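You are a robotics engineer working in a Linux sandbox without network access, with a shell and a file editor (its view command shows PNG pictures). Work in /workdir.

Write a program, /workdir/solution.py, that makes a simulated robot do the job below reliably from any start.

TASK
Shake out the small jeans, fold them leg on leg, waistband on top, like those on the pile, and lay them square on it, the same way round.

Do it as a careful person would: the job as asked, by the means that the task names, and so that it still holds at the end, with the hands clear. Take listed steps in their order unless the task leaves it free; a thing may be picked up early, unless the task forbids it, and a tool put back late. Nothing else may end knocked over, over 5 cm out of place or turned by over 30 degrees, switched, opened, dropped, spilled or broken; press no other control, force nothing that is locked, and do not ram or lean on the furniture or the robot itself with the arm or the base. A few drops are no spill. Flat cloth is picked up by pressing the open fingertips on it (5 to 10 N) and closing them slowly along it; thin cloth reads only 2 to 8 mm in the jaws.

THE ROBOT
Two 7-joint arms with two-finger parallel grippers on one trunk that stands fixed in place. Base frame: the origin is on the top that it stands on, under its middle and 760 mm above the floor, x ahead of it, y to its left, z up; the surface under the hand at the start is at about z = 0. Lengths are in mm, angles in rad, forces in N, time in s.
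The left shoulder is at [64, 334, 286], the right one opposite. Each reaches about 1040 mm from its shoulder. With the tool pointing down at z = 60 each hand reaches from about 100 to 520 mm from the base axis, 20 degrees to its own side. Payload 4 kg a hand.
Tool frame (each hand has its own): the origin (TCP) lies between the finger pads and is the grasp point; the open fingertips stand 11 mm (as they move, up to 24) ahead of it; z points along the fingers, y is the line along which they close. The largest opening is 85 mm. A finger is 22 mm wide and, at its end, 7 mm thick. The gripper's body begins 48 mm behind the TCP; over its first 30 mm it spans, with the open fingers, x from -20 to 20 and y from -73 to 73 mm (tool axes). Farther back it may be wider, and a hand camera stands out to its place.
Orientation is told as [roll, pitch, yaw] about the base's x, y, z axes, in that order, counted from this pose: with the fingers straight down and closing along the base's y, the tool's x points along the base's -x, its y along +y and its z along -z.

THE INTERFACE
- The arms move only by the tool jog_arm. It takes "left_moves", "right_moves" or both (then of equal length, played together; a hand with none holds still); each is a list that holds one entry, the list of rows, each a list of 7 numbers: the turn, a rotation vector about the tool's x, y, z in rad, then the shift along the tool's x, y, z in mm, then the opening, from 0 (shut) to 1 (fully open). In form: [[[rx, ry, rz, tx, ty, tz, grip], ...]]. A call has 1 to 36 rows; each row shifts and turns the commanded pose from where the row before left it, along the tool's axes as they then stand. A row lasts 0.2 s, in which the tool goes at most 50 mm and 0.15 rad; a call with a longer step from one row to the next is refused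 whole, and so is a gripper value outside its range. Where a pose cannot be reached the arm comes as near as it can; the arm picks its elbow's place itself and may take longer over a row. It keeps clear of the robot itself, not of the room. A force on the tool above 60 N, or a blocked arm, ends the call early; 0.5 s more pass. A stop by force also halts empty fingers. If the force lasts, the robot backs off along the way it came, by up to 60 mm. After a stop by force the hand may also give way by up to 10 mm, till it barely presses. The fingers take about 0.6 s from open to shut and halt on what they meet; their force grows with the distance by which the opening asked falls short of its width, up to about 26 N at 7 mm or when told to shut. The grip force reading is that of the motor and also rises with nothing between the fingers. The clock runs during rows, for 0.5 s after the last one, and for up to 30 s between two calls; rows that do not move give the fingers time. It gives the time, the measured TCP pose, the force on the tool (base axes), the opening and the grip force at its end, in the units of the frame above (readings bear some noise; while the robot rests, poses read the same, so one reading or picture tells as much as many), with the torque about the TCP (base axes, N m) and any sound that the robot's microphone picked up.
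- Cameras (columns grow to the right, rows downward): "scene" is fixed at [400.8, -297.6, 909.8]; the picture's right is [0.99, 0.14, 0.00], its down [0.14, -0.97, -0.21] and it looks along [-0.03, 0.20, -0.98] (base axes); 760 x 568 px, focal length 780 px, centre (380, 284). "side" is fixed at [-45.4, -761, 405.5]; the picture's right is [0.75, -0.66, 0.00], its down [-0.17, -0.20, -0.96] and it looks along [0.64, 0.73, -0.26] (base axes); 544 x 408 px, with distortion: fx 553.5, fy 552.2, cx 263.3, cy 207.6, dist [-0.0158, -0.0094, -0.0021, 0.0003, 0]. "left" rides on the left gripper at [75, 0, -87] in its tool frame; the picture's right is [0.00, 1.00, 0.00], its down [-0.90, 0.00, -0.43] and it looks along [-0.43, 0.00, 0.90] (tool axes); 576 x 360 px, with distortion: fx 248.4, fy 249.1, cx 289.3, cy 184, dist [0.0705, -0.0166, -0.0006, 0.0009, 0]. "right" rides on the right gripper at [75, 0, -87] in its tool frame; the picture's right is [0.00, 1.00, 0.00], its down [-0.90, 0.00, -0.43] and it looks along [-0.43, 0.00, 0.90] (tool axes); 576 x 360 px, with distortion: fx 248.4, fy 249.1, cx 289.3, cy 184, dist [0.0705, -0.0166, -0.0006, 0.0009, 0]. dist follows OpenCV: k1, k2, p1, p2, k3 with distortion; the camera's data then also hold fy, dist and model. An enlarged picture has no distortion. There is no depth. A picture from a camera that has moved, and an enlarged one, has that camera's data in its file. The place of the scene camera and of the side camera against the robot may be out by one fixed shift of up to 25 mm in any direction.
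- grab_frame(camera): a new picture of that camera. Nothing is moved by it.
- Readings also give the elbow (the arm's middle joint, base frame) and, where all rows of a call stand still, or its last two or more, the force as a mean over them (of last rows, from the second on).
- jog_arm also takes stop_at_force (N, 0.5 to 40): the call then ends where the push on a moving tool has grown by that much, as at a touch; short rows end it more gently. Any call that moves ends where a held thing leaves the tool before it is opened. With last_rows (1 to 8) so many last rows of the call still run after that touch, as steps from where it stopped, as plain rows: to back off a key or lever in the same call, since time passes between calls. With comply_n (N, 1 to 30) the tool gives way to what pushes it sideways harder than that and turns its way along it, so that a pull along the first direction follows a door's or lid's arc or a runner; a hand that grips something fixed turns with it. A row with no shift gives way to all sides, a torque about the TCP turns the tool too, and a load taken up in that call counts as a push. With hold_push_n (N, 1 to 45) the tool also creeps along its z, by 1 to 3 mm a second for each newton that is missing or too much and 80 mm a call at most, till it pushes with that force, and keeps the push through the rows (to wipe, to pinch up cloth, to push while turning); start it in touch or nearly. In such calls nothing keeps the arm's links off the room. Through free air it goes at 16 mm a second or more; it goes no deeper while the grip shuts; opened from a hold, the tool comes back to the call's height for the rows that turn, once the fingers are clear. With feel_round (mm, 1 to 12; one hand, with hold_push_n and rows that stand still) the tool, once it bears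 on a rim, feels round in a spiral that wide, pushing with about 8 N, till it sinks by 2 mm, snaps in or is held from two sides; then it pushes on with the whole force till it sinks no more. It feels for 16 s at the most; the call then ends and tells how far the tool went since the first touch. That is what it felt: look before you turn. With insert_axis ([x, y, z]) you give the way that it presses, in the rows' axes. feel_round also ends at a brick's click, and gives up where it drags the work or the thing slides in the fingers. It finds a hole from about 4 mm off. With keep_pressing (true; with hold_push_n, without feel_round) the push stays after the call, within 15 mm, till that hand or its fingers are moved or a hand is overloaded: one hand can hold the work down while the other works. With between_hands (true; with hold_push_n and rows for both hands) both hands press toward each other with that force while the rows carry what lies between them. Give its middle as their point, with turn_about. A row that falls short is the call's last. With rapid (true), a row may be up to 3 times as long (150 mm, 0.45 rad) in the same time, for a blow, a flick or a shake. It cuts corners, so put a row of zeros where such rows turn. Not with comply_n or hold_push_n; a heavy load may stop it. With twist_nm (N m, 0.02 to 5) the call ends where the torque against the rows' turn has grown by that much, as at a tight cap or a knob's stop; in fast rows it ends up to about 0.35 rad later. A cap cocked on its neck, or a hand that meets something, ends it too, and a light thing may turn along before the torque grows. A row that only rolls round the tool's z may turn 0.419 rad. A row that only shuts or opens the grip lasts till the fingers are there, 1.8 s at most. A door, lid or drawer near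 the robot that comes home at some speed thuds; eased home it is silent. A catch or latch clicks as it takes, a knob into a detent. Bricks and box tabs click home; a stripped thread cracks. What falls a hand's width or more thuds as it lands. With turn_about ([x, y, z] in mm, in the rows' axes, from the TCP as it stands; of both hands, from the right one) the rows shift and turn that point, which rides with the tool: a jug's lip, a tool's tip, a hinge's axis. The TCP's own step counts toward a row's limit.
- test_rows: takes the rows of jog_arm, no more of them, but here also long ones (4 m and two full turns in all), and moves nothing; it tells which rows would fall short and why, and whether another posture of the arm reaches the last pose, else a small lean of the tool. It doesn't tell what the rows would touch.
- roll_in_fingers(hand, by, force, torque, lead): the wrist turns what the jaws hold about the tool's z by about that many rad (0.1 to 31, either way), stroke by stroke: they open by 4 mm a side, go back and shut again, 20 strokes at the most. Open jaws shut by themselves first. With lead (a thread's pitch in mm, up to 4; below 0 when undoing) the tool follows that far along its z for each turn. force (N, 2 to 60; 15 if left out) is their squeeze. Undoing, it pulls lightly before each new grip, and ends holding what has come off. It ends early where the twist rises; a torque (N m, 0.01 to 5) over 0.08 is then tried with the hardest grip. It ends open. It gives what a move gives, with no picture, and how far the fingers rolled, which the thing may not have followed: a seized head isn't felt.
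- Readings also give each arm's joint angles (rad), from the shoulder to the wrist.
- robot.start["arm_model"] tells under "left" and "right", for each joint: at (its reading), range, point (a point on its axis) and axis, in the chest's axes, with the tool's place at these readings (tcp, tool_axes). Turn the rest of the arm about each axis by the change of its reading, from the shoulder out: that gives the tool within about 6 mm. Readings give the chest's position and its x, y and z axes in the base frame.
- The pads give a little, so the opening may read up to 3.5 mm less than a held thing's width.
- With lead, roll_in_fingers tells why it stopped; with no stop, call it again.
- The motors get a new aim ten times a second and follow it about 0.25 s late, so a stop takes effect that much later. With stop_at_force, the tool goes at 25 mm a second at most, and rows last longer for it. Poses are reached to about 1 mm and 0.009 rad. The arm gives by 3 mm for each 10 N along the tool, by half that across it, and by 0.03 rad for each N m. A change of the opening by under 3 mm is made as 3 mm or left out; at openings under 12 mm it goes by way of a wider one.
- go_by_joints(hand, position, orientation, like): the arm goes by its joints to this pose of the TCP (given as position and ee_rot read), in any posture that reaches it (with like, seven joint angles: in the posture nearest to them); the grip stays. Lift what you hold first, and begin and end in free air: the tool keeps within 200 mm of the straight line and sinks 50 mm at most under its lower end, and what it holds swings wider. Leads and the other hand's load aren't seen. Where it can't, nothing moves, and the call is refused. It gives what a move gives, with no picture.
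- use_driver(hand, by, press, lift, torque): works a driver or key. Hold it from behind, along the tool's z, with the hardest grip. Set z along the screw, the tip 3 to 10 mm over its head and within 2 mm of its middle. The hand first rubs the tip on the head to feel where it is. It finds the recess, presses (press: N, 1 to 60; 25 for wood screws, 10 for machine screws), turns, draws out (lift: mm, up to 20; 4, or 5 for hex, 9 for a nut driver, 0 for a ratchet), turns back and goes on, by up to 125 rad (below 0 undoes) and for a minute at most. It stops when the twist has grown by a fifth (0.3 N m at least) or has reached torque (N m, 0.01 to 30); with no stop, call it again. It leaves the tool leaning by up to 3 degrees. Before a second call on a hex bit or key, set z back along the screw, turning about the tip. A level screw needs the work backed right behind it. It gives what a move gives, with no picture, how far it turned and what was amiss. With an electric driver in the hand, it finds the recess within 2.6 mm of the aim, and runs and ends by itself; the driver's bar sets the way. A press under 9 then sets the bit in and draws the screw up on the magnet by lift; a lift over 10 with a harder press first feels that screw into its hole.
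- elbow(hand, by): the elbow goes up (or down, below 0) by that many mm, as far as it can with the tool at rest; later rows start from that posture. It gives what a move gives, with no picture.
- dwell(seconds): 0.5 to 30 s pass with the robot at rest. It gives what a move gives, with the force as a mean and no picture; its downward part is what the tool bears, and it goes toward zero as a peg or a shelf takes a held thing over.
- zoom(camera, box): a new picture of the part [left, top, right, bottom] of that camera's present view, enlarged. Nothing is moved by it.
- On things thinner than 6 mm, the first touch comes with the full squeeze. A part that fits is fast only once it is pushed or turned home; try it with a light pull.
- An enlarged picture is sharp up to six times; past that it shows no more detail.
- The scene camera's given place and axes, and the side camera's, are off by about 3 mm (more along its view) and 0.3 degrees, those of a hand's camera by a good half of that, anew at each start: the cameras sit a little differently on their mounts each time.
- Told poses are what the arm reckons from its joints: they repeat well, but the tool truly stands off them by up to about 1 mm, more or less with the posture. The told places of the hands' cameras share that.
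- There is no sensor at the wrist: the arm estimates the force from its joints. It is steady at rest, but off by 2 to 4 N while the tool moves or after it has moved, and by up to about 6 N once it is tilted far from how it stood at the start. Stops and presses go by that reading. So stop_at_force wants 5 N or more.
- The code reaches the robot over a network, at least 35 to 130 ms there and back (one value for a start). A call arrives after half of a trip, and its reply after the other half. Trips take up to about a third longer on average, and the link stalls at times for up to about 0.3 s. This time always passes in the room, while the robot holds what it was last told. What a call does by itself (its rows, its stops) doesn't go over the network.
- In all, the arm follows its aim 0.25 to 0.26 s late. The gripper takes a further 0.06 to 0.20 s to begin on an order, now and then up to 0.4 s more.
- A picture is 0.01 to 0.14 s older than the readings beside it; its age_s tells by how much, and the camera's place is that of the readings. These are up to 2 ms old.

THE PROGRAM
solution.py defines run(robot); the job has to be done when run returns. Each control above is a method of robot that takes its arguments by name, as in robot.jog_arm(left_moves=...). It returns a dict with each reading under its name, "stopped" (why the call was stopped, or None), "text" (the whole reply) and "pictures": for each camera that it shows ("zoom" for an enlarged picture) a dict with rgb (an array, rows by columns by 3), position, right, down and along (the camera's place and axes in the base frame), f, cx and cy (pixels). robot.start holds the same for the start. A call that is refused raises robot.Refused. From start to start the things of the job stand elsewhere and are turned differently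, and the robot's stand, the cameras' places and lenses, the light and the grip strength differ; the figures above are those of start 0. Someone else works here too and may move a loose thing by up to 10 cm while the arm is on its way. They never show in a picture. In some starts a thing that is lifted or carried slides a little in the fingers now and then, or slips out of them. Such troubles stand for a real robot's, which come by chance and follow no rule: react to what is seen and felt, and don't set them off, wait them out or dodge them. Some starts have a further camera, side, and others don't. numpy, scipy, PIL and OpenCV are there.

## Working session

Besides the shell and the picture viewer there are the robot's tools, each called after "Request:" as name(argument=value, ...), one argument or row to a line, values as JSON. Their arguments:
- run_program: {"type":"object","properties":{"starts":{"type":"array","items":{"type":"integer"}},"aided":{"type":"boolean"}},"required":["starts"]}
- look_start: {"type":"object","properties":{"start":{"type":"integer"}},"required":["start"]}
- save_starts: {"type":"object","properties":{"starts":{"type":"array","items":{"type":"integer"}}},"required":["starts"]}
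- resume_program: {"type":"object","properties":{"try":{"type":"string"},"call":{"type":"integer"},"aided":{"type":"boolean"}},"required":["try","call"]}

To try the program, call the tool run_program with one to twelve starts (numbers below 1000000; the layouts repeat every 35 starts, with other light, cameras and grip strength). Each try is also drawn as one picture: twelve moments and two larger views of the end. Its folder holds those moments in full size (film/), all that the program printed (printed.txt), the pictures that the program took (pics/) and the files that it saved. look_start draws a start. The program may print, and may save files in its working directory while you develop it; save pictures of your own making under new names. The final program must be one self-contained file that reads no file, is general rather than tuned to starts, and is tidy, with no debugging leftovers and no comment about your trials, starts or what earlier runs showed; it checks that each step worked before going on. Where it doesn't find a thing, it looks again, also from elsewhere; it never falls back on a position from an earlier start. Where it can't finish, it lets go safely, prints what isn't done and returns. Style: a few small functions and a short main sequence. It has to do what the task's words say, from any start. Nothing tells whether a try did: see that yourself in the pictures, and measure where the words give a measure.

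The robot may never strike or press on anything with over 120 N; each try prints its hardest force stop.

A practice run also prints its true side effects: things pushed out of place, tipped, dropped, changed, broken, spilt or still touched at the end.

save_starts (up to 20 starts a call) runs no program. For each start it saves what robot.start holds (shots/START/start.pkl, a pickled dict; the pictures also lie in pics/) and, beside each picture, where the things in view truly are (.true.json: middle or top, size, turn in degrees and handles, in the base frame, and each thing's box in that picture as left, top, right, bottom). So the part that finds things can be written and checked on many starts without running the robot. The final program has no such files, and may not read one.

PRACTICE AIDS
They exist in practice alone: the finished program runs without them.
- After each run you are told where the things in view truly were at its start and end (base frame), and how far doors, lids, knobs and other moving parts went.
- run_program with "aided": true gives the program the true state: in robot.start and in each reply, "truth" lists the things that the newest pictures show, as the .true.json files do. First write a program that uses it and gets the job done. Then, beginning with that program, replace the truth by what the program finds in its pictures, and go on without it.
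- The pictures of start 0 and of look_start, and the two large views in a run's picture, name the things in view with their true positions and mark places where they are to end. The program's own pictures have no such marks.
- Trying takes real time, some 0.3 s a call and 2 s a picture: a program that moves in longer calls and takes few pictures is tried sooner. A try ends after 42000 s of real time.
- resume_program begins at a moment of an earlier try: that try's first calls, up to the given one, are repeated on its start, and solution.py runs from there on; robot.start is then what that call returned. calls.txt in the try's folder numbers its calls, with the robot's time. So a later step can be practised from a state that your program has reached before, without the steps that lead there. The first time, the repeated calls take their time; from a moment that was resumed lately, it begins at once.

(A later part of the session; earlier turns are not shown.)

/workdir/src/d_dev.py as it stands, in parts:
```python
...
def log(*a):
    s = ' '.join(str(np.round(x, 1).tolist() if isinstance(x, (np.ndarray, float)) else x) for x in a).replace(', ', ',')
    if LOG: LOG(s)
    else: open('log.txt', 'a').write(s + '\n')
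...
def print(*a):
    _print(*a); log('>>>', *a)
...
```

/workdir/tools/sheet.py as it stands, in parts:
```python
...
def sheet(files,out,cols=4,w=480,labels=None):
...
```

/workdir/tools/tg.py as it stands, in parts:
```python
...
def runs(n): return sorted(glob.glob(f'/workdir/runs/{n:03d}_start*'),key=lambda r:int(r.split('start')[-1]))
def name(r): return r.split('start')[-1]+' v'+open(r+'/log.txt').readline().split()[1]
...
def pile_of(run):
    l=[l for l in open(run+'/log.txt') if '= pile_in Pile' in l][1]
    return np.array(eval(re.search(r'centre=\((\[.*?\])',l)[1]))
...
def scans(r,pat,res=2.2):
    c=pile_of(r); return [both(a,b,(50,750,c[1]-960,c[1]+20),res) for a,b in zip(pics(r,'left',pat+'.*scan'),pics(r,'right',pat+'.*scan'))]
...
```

View /workdir/viz/a.png

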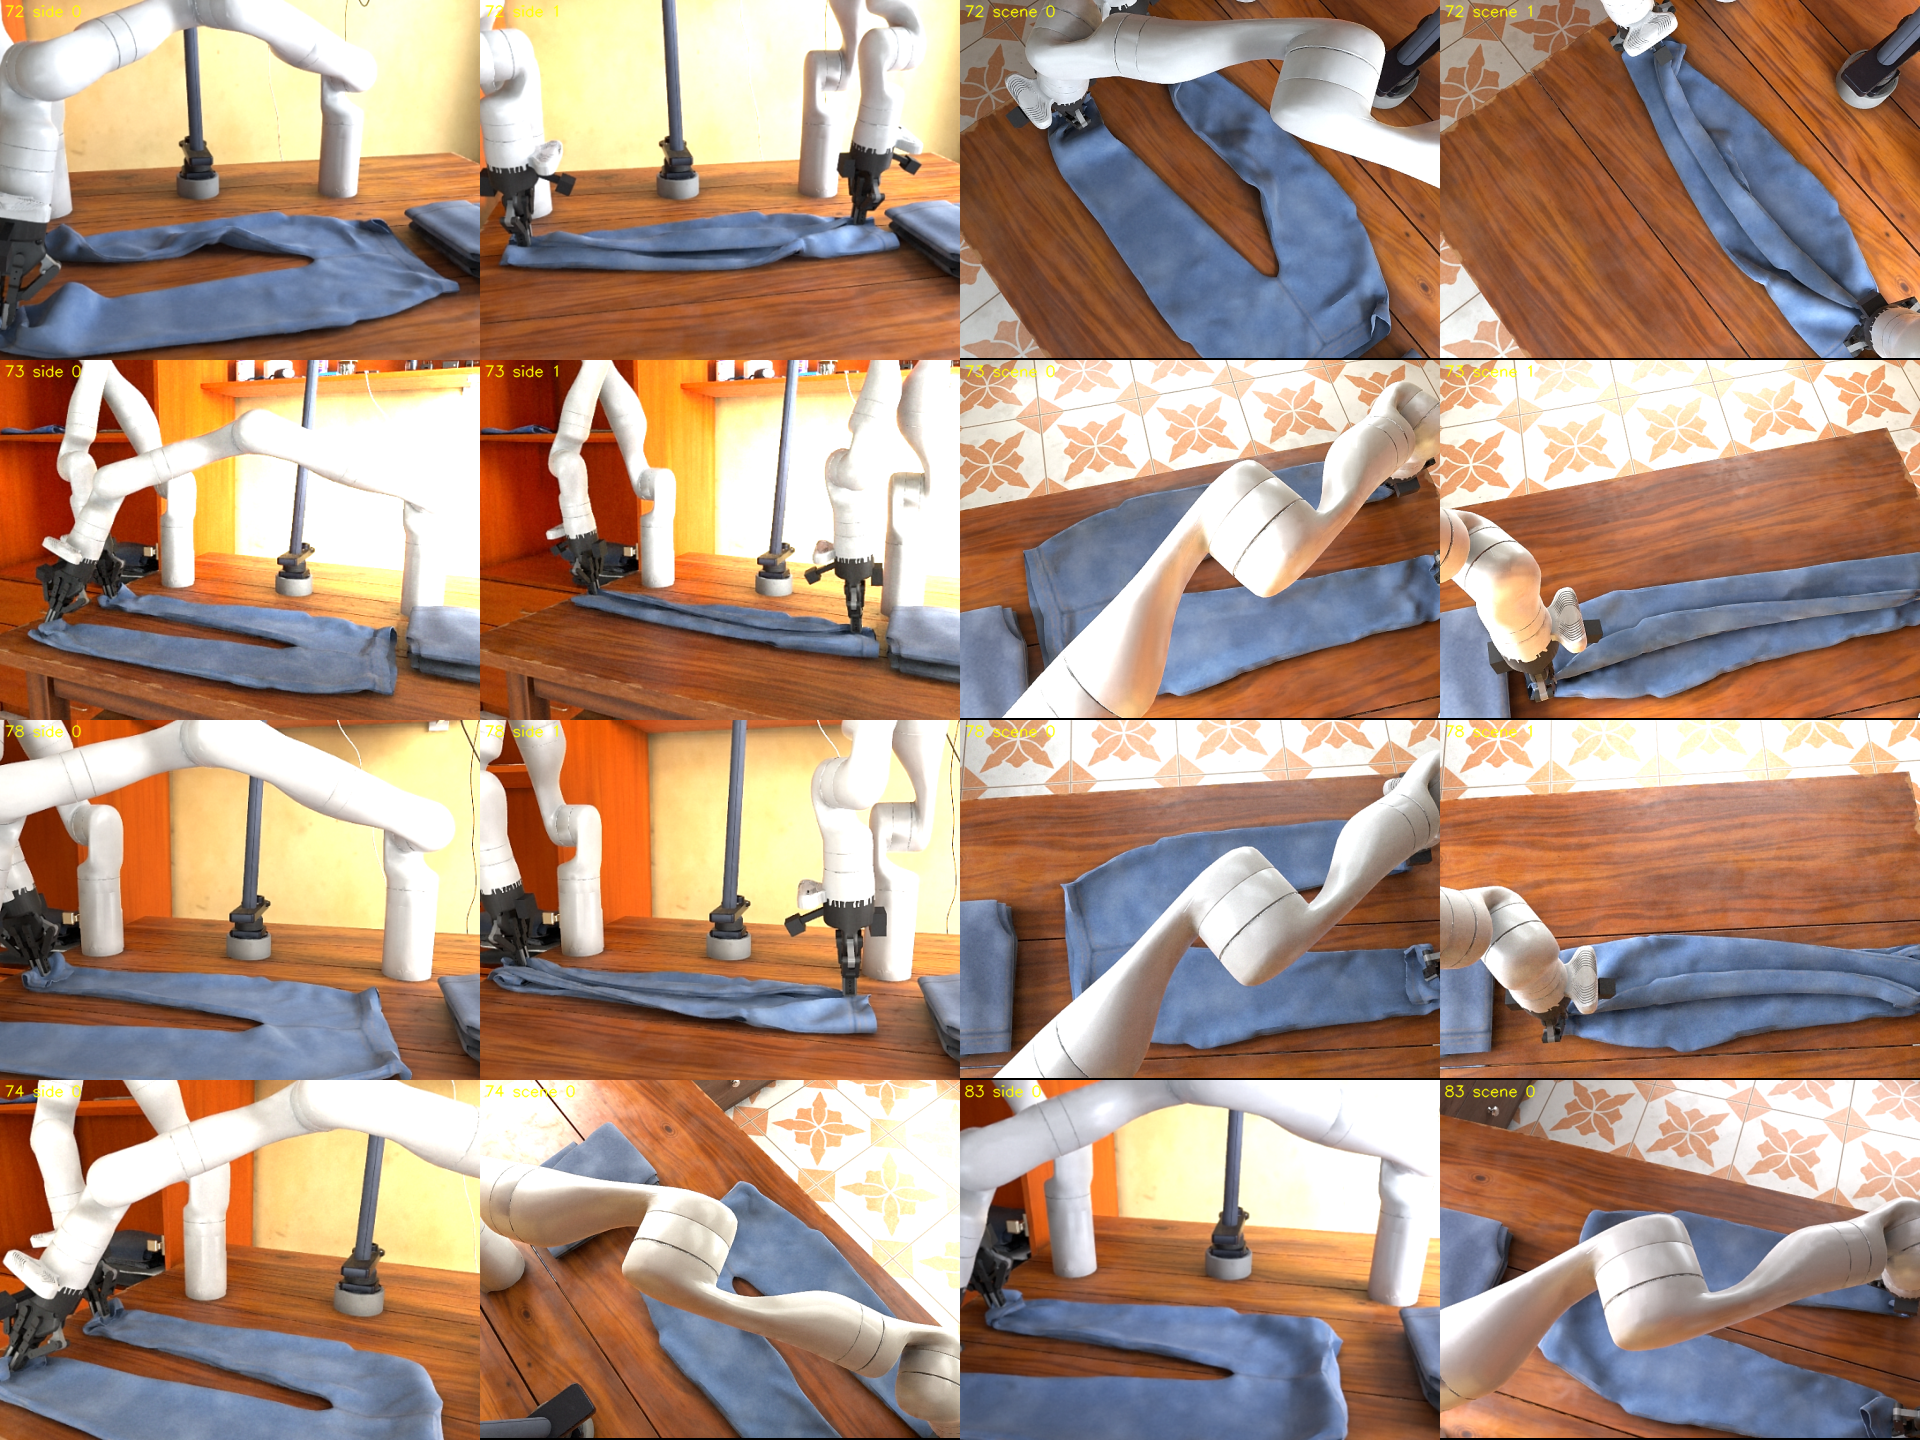

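```bash
cd /workdir; grep -E '^#(62|63|64|65|66|70) ' runs/011_start71/log.txt | sed -E 's/l:.* r:/r:/' | cut -c1-260; echo; for r in runs/011_*; do python3 - $r <<'E'
import sys,re,numpy as np
sys.path.insert(0,'/workdir/tools')
from tg import *
r=sys.argv[1]; c=pile_of(r); best=(1e9,)
for l in open(r+'/log.txt'):
    m=re.findall(r' E(\[[^]]*\])',l)
    if len(m)==2:
        e=np.array(eval(m[1])); w=np.hypot(max(e[0]-(c[0]-380),0),max(e[1]-(c[1]-912),0))
        if w<best[0]: best=(round(w),e.tolist(),l.split()[2])
print(r[-8:],c.round(),best)
E
done; grep -h REFUSED -B2 runs/011_start91/log.txt runs/011_start95/log.txt | cut -c1-330
```

```text
#62 [138.3/2882] open_waist.shake_and_lay.move s1 r:[267,359,745] w3.6 F[-1,-1,1] L[21,68] Y1 E[34,-152,667] q[-1.5,-0.4,-2.2,0.6,-0.8,1.0,-1.0] 
#63 [144.3/3015] open_waist.shake_and_lay s0 r:[268,358,745] w3.6 F[0,-1,-2] L[21,67] Y0 E[32,-151,666] q[-1.5,-0.4,-2.1,0.6,-0.8,1.0,-1.0] 
#64 [150.3/3184] open_waist.shake_and_lay.move s1 r:[267,-374,11] w3.6 F[0,1,-1] L[-9,10] Y-0 E[219,-540,614] q[-0.9,0.7,-0.7,2.4,0.6,0.5,-0.3] 
#65 [151.6/3222] open_waist.release s0 r:[267,-373,8] w49.5 F[0,-1,2] L[-9,10] Y-0 E[223,-539,612] q[-0.9,0.7,-0.7,2.4,0.7,0.5,-0.4] 
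#66 [153.0/3253] open_waist.release.lift_clear.move s0 r:[268,-369,91] w85.1 F[-1,-2,0] L[-8,10] Y1 E[137,-509,659] q[-1.1,0.5,-1.0,2.3,0.4,0.8,-0.1] stopped in row 3 (right hand): the arm was blocked (upper arm on something outside); the c
#70 [155.6/3273] put_down.move s0 r:[271,-365,105] w85.1 F[0,0,1] L[-9,10] Y2 E[138,-508,659] q[-1.1,0.5,-1.0,2.3,0.4,0.8,-0.1] stopped in row 2 (right hand): the arm was blocked (upper arm on something outside); the c

start102 [424. 366.] (30, [74, -553, 642], 'open_waist.release.lift_clear.move')
_start70 [325. 165.] (118, [39, -676, 525], 'shake_out.release.lift_clear.move')
_start71 [476. 420.] (41, [137, -509, 659], 'open_waist.release.lift_clear.move')
_start72 [427. 467.] (92, [139, -447, 682], 'shake_out.lay_by_hems.stroke_out.lift_clear.move')
_start73 [276. 412.] (199, [13, -338, 704], 'lift_strip.find_strip.scan.swing')
_start74 [277. 368.] (171, [68, -603, 606], 'open_waist.release.lift_clear.move')
_start76 [488.  96.] (310, [198, -519, 635], 'open_waist.pinch.touch.rest')
_start78 [327. 466.] (127, [20, -342, 705], 'lift_strip.find_strip.scan.swing')
_start82 [427.  66.] (352, [196, -527, 632], 'shake_out.lay_by_hems.stroke_out.move')
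_start83 [323. 417.] (174, [13, -336, 704], 'shake_out.lay_by_hems.find_hems.scan.swing')
_start91 [276. 318.] (160, [53, -561, 638], 'open_waist.release.lift_clear.move')
_start95 [479. 216.] (174, [176, -540, 632], 'shake_out.lay_by_hems.stroke_out.move')
#119 [300.3/5767] shake_out.lay_by_hems.release s0 l:[505,123,-1] w51.2 F[0,1,6] L[-3,0] Y0 E[319,159,570] q[0.6,0.8,0.3,1.6,-0.3,0.8,-0.1] r:[348,174,0] w50.7 F[0,1,6] L[3,0] Y-8 E[285,-67,526] q[0.9,1.0,-0.4,1.3,0.5,0.9,-1.5] 
#120 [302.2/5815] shake_out.lay_by_hems.release.lift_clear.move s0 l:[504,124,100] w85.1 F[1,-1,1] L[-3,0] Y0 E[275,181,615] q[0.6,0.7,0.3,1.6,-0.3,1.0,-0.2] r:[347,175,98] w85.1 F[-1,1,2] L[3,0] Y-8 E[265,-96,570] q[0.9,0.8,-0.4,1.3,0.4,1.1,-1.5] 
REFUSED go_by_joints shake_out.lay_by_hems.find_hems.scan.swing it found no way there; nothing moved
--
#58 [144.7/3138] shake_out.lay_by_hems.release s0 l:[507,62,0] w51.2 F[2,0,6] L[0,0] Y-5 E[302,128,564] q[0.7,0.8,0.3,1.6,-0.3,0.8,-0.2] r:[338,30,-2] w50.4 F[-1,0,4] L[0,0] Y3 E[313,-163,577] q[0.6,0.8,-0.5,1.8,0.6,0.7,-1.4] 
#59 [146.7/3161] shake_out.lay_by_hems.release.lift_clear.move s0 l:[506,62,101] w85.1 F[1,0,0] L[0,0] Y-5 E[263,154,610] q[0.7,0.7,0.3,1.5,-0.2,1.0,-0.2] r:[338,31,97] w85.1 F[0,0,-1] L[0,0] Y3 E[281,-209,623] q[0.5,0.7,-0.6,1.7,0.4,0.9,-1.3] 
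REFUSED go_by_joints shake_out.lay_by_hems.find_hems.scan.swing it found no way there; nothing moved
```

View /workdir/runs/011_start71/film.png

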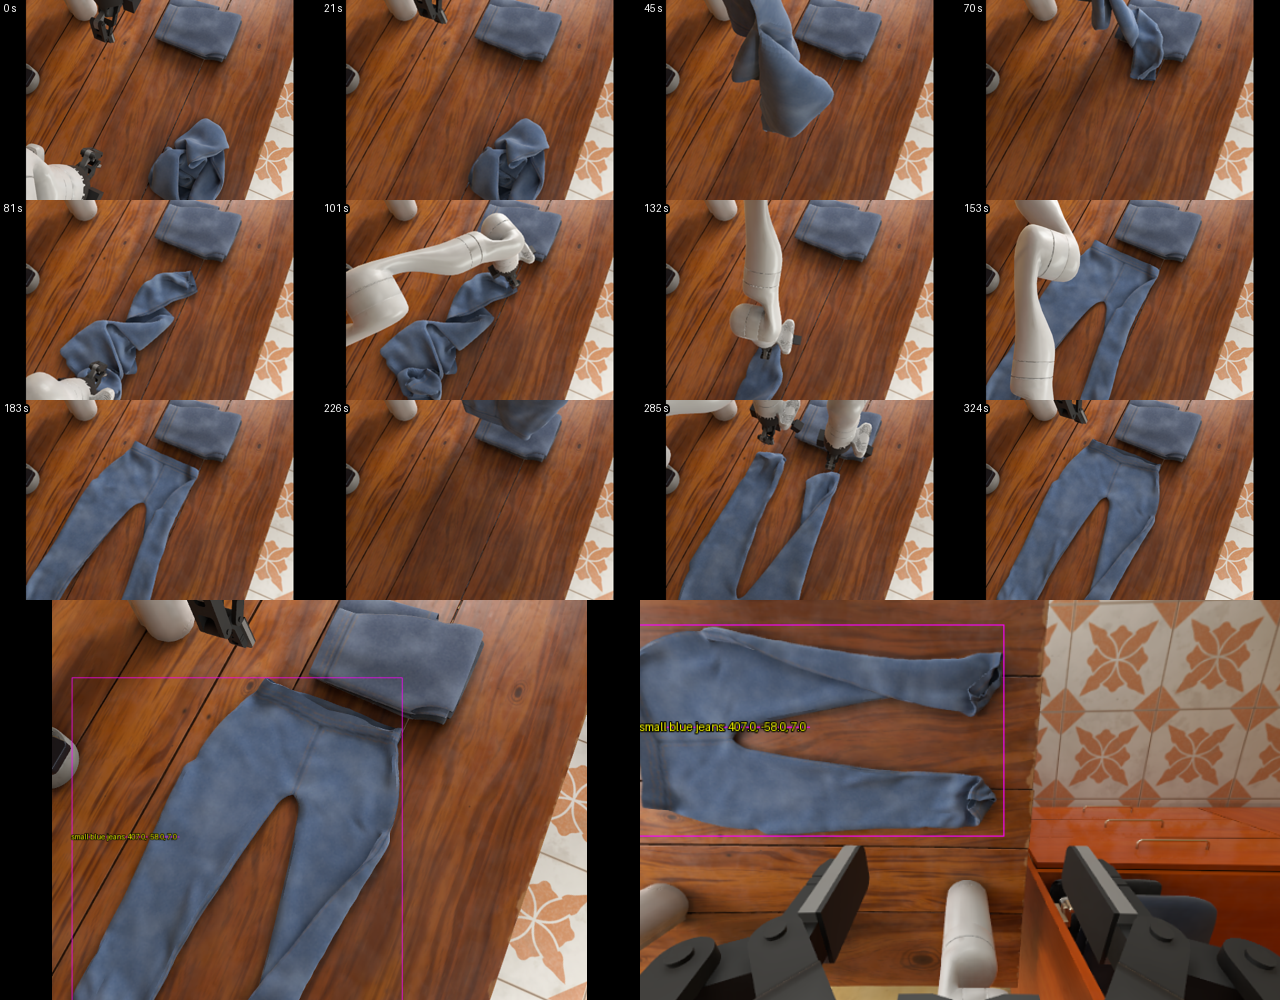

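```bash
cd /workdir; cat > /tmp/s4.py <<'E'
import sys; sys.path.insert(0,'/workdir/tools')
from tg import *
ims=[];lab=[]
for r in runs(11):
    if r.endswith('76'): continue
    for k,o in enumerate(scans(r,'find_waist',1.35)):
        ims.append(o[20:490,70:]); lab.append(name(r)+f' {k}')
sheet(ims,'/workdir/viz/a.png',3,640,lab)
E
python3 /tmp/s4.py; for r in runs/011_*; do echo $r; grep -E '= (loose_end|find_tail)' $r/log.txt | cut -c1-120|head -2;  grep -E 'open_waist.pinch s' $r/log.txt | head -1 | sed -E 's/l:.* r:/r:/;s/ (E|q|F)\[[^]]*\]//g'; done
```

```text
runs/011_start102
   = loose_end (([690.,-234.]),([-0.28,0.95]))
   = find_tail {'left':(([409.87,-141.33]),([0.11,-0.99]))}
#19 [39.8/312] open_waist.pinch s0 r:[686,-207,12] w8.3 L[0,0] Y9 
runs/011_start70
   = loose_end (([574.,-484.]),([-0.25,0.96]))
   = find_tail {'left':(([435.85,-122.10]),([-0.05,-0.99]))}
#19 [41.0/348] open_waist.pinch s0 r:[570,-459,13] w7.9 L[0,0] Y-17 
runs/011_start71
   = loose_end (([686.,-232.]),([-0.12,0.99]))
   = find_tail {'left':(([399.63,-165.55]),([0.17,-0.98]))}
#19 [38.4/299] open_waist.pinch s0 r:[684,-206,11] w8.9 L[0,0] Y9 
runs/011_start72
   = loose_end (([666.,-144.]),([-0.36,0.93]))
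   = find_tail {'left':(([431.28,-156.28]),([0.10,-0.99]))}
#19 [36.6/310] open_waist.pinch s0 r:[658,-118,12] w8.8 L[1,0] Y17 
runs/011_start73
   = loose_end (([518.,-236.]),([-0.19,0.98]))
   = find_tail {'left':(([411.93,-131.06]),([0.10,-0.99]))}
#19 [37.2/301] open_waist.pinch s0 r:[515,-210,11] w9.1 L[1,0] Y12 
runs/011_start74
   = loose_end (([544.,-212.]),([-0.07,0.99]))
   = find_tail {'left':(([403.44,-175.26]),([0.13,-0.99]))}
#19 [38.0/330] open_waist.pinch s0 r:[545,-184,10] w9.6 L[1,0] Y14 
runs/011_start76
   = loose_end (([206.,-528.]),([0.49,0.86]))
   = find_tail {'left':(([390.50,-247.20]),([0.12,-0.99]))}
#19 [39.8/312] open_waist.pinch s0 r:[220,-506,12] w8.1 L[-7,10] Y-54 
runs/011_start78
   = loose_end (([600.,-164.]),([-0.25,0.96]))
   = find_tail {'left':(([413.25,-127.56]),([0.13,-0.99]))}
#19 [42.3/354] open_waist.pinch s0 r:[595,-137,10] w8.4 L[0,0] Y17 
runs/011_start82
   = loose_end (([634.,-594.]),([-0.08,0.99]))
   = find_tail {'left':(([407.82,-216.90]),([0.07,-0.99]))}
#19 [39.3/332] open_waist.pinch s0 r:[634,-567,11] w8.4 L[1,0] Y-25 
runs/011_start83
   = loose_end (([538.,-218.]),([-0.02,0.99]))
   = find_tail {'left':(([414.13,-167.98]),([0.13,-0.99]))}
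#19 [36.7/281] open_waist.pinch s0 r:[540,-191,11] w8.8 L[0,0] Y13 
runs/011_start91
   = loose_end (([550.,-272.]),([-0.35,0.93]))
   = find_tail {'left':(([419.84,-113.94]),([0.00,-0.99]))}
#19 [35.8/292] open_waist.pinch s0 r:[543,-247,12] w8.7 L[0,0] Y7 
runs/011_start95
   = loose_end (([714.,-404.]),([-0.24,0.96]))
   = find_tail {'left':(([407.22,-139.04]),([0.13,-0.99]))}
#19 [37.9/312] open_waist.pinch s0 r:[711,-377,10] w8.1 L[0,0] Y-6 
```

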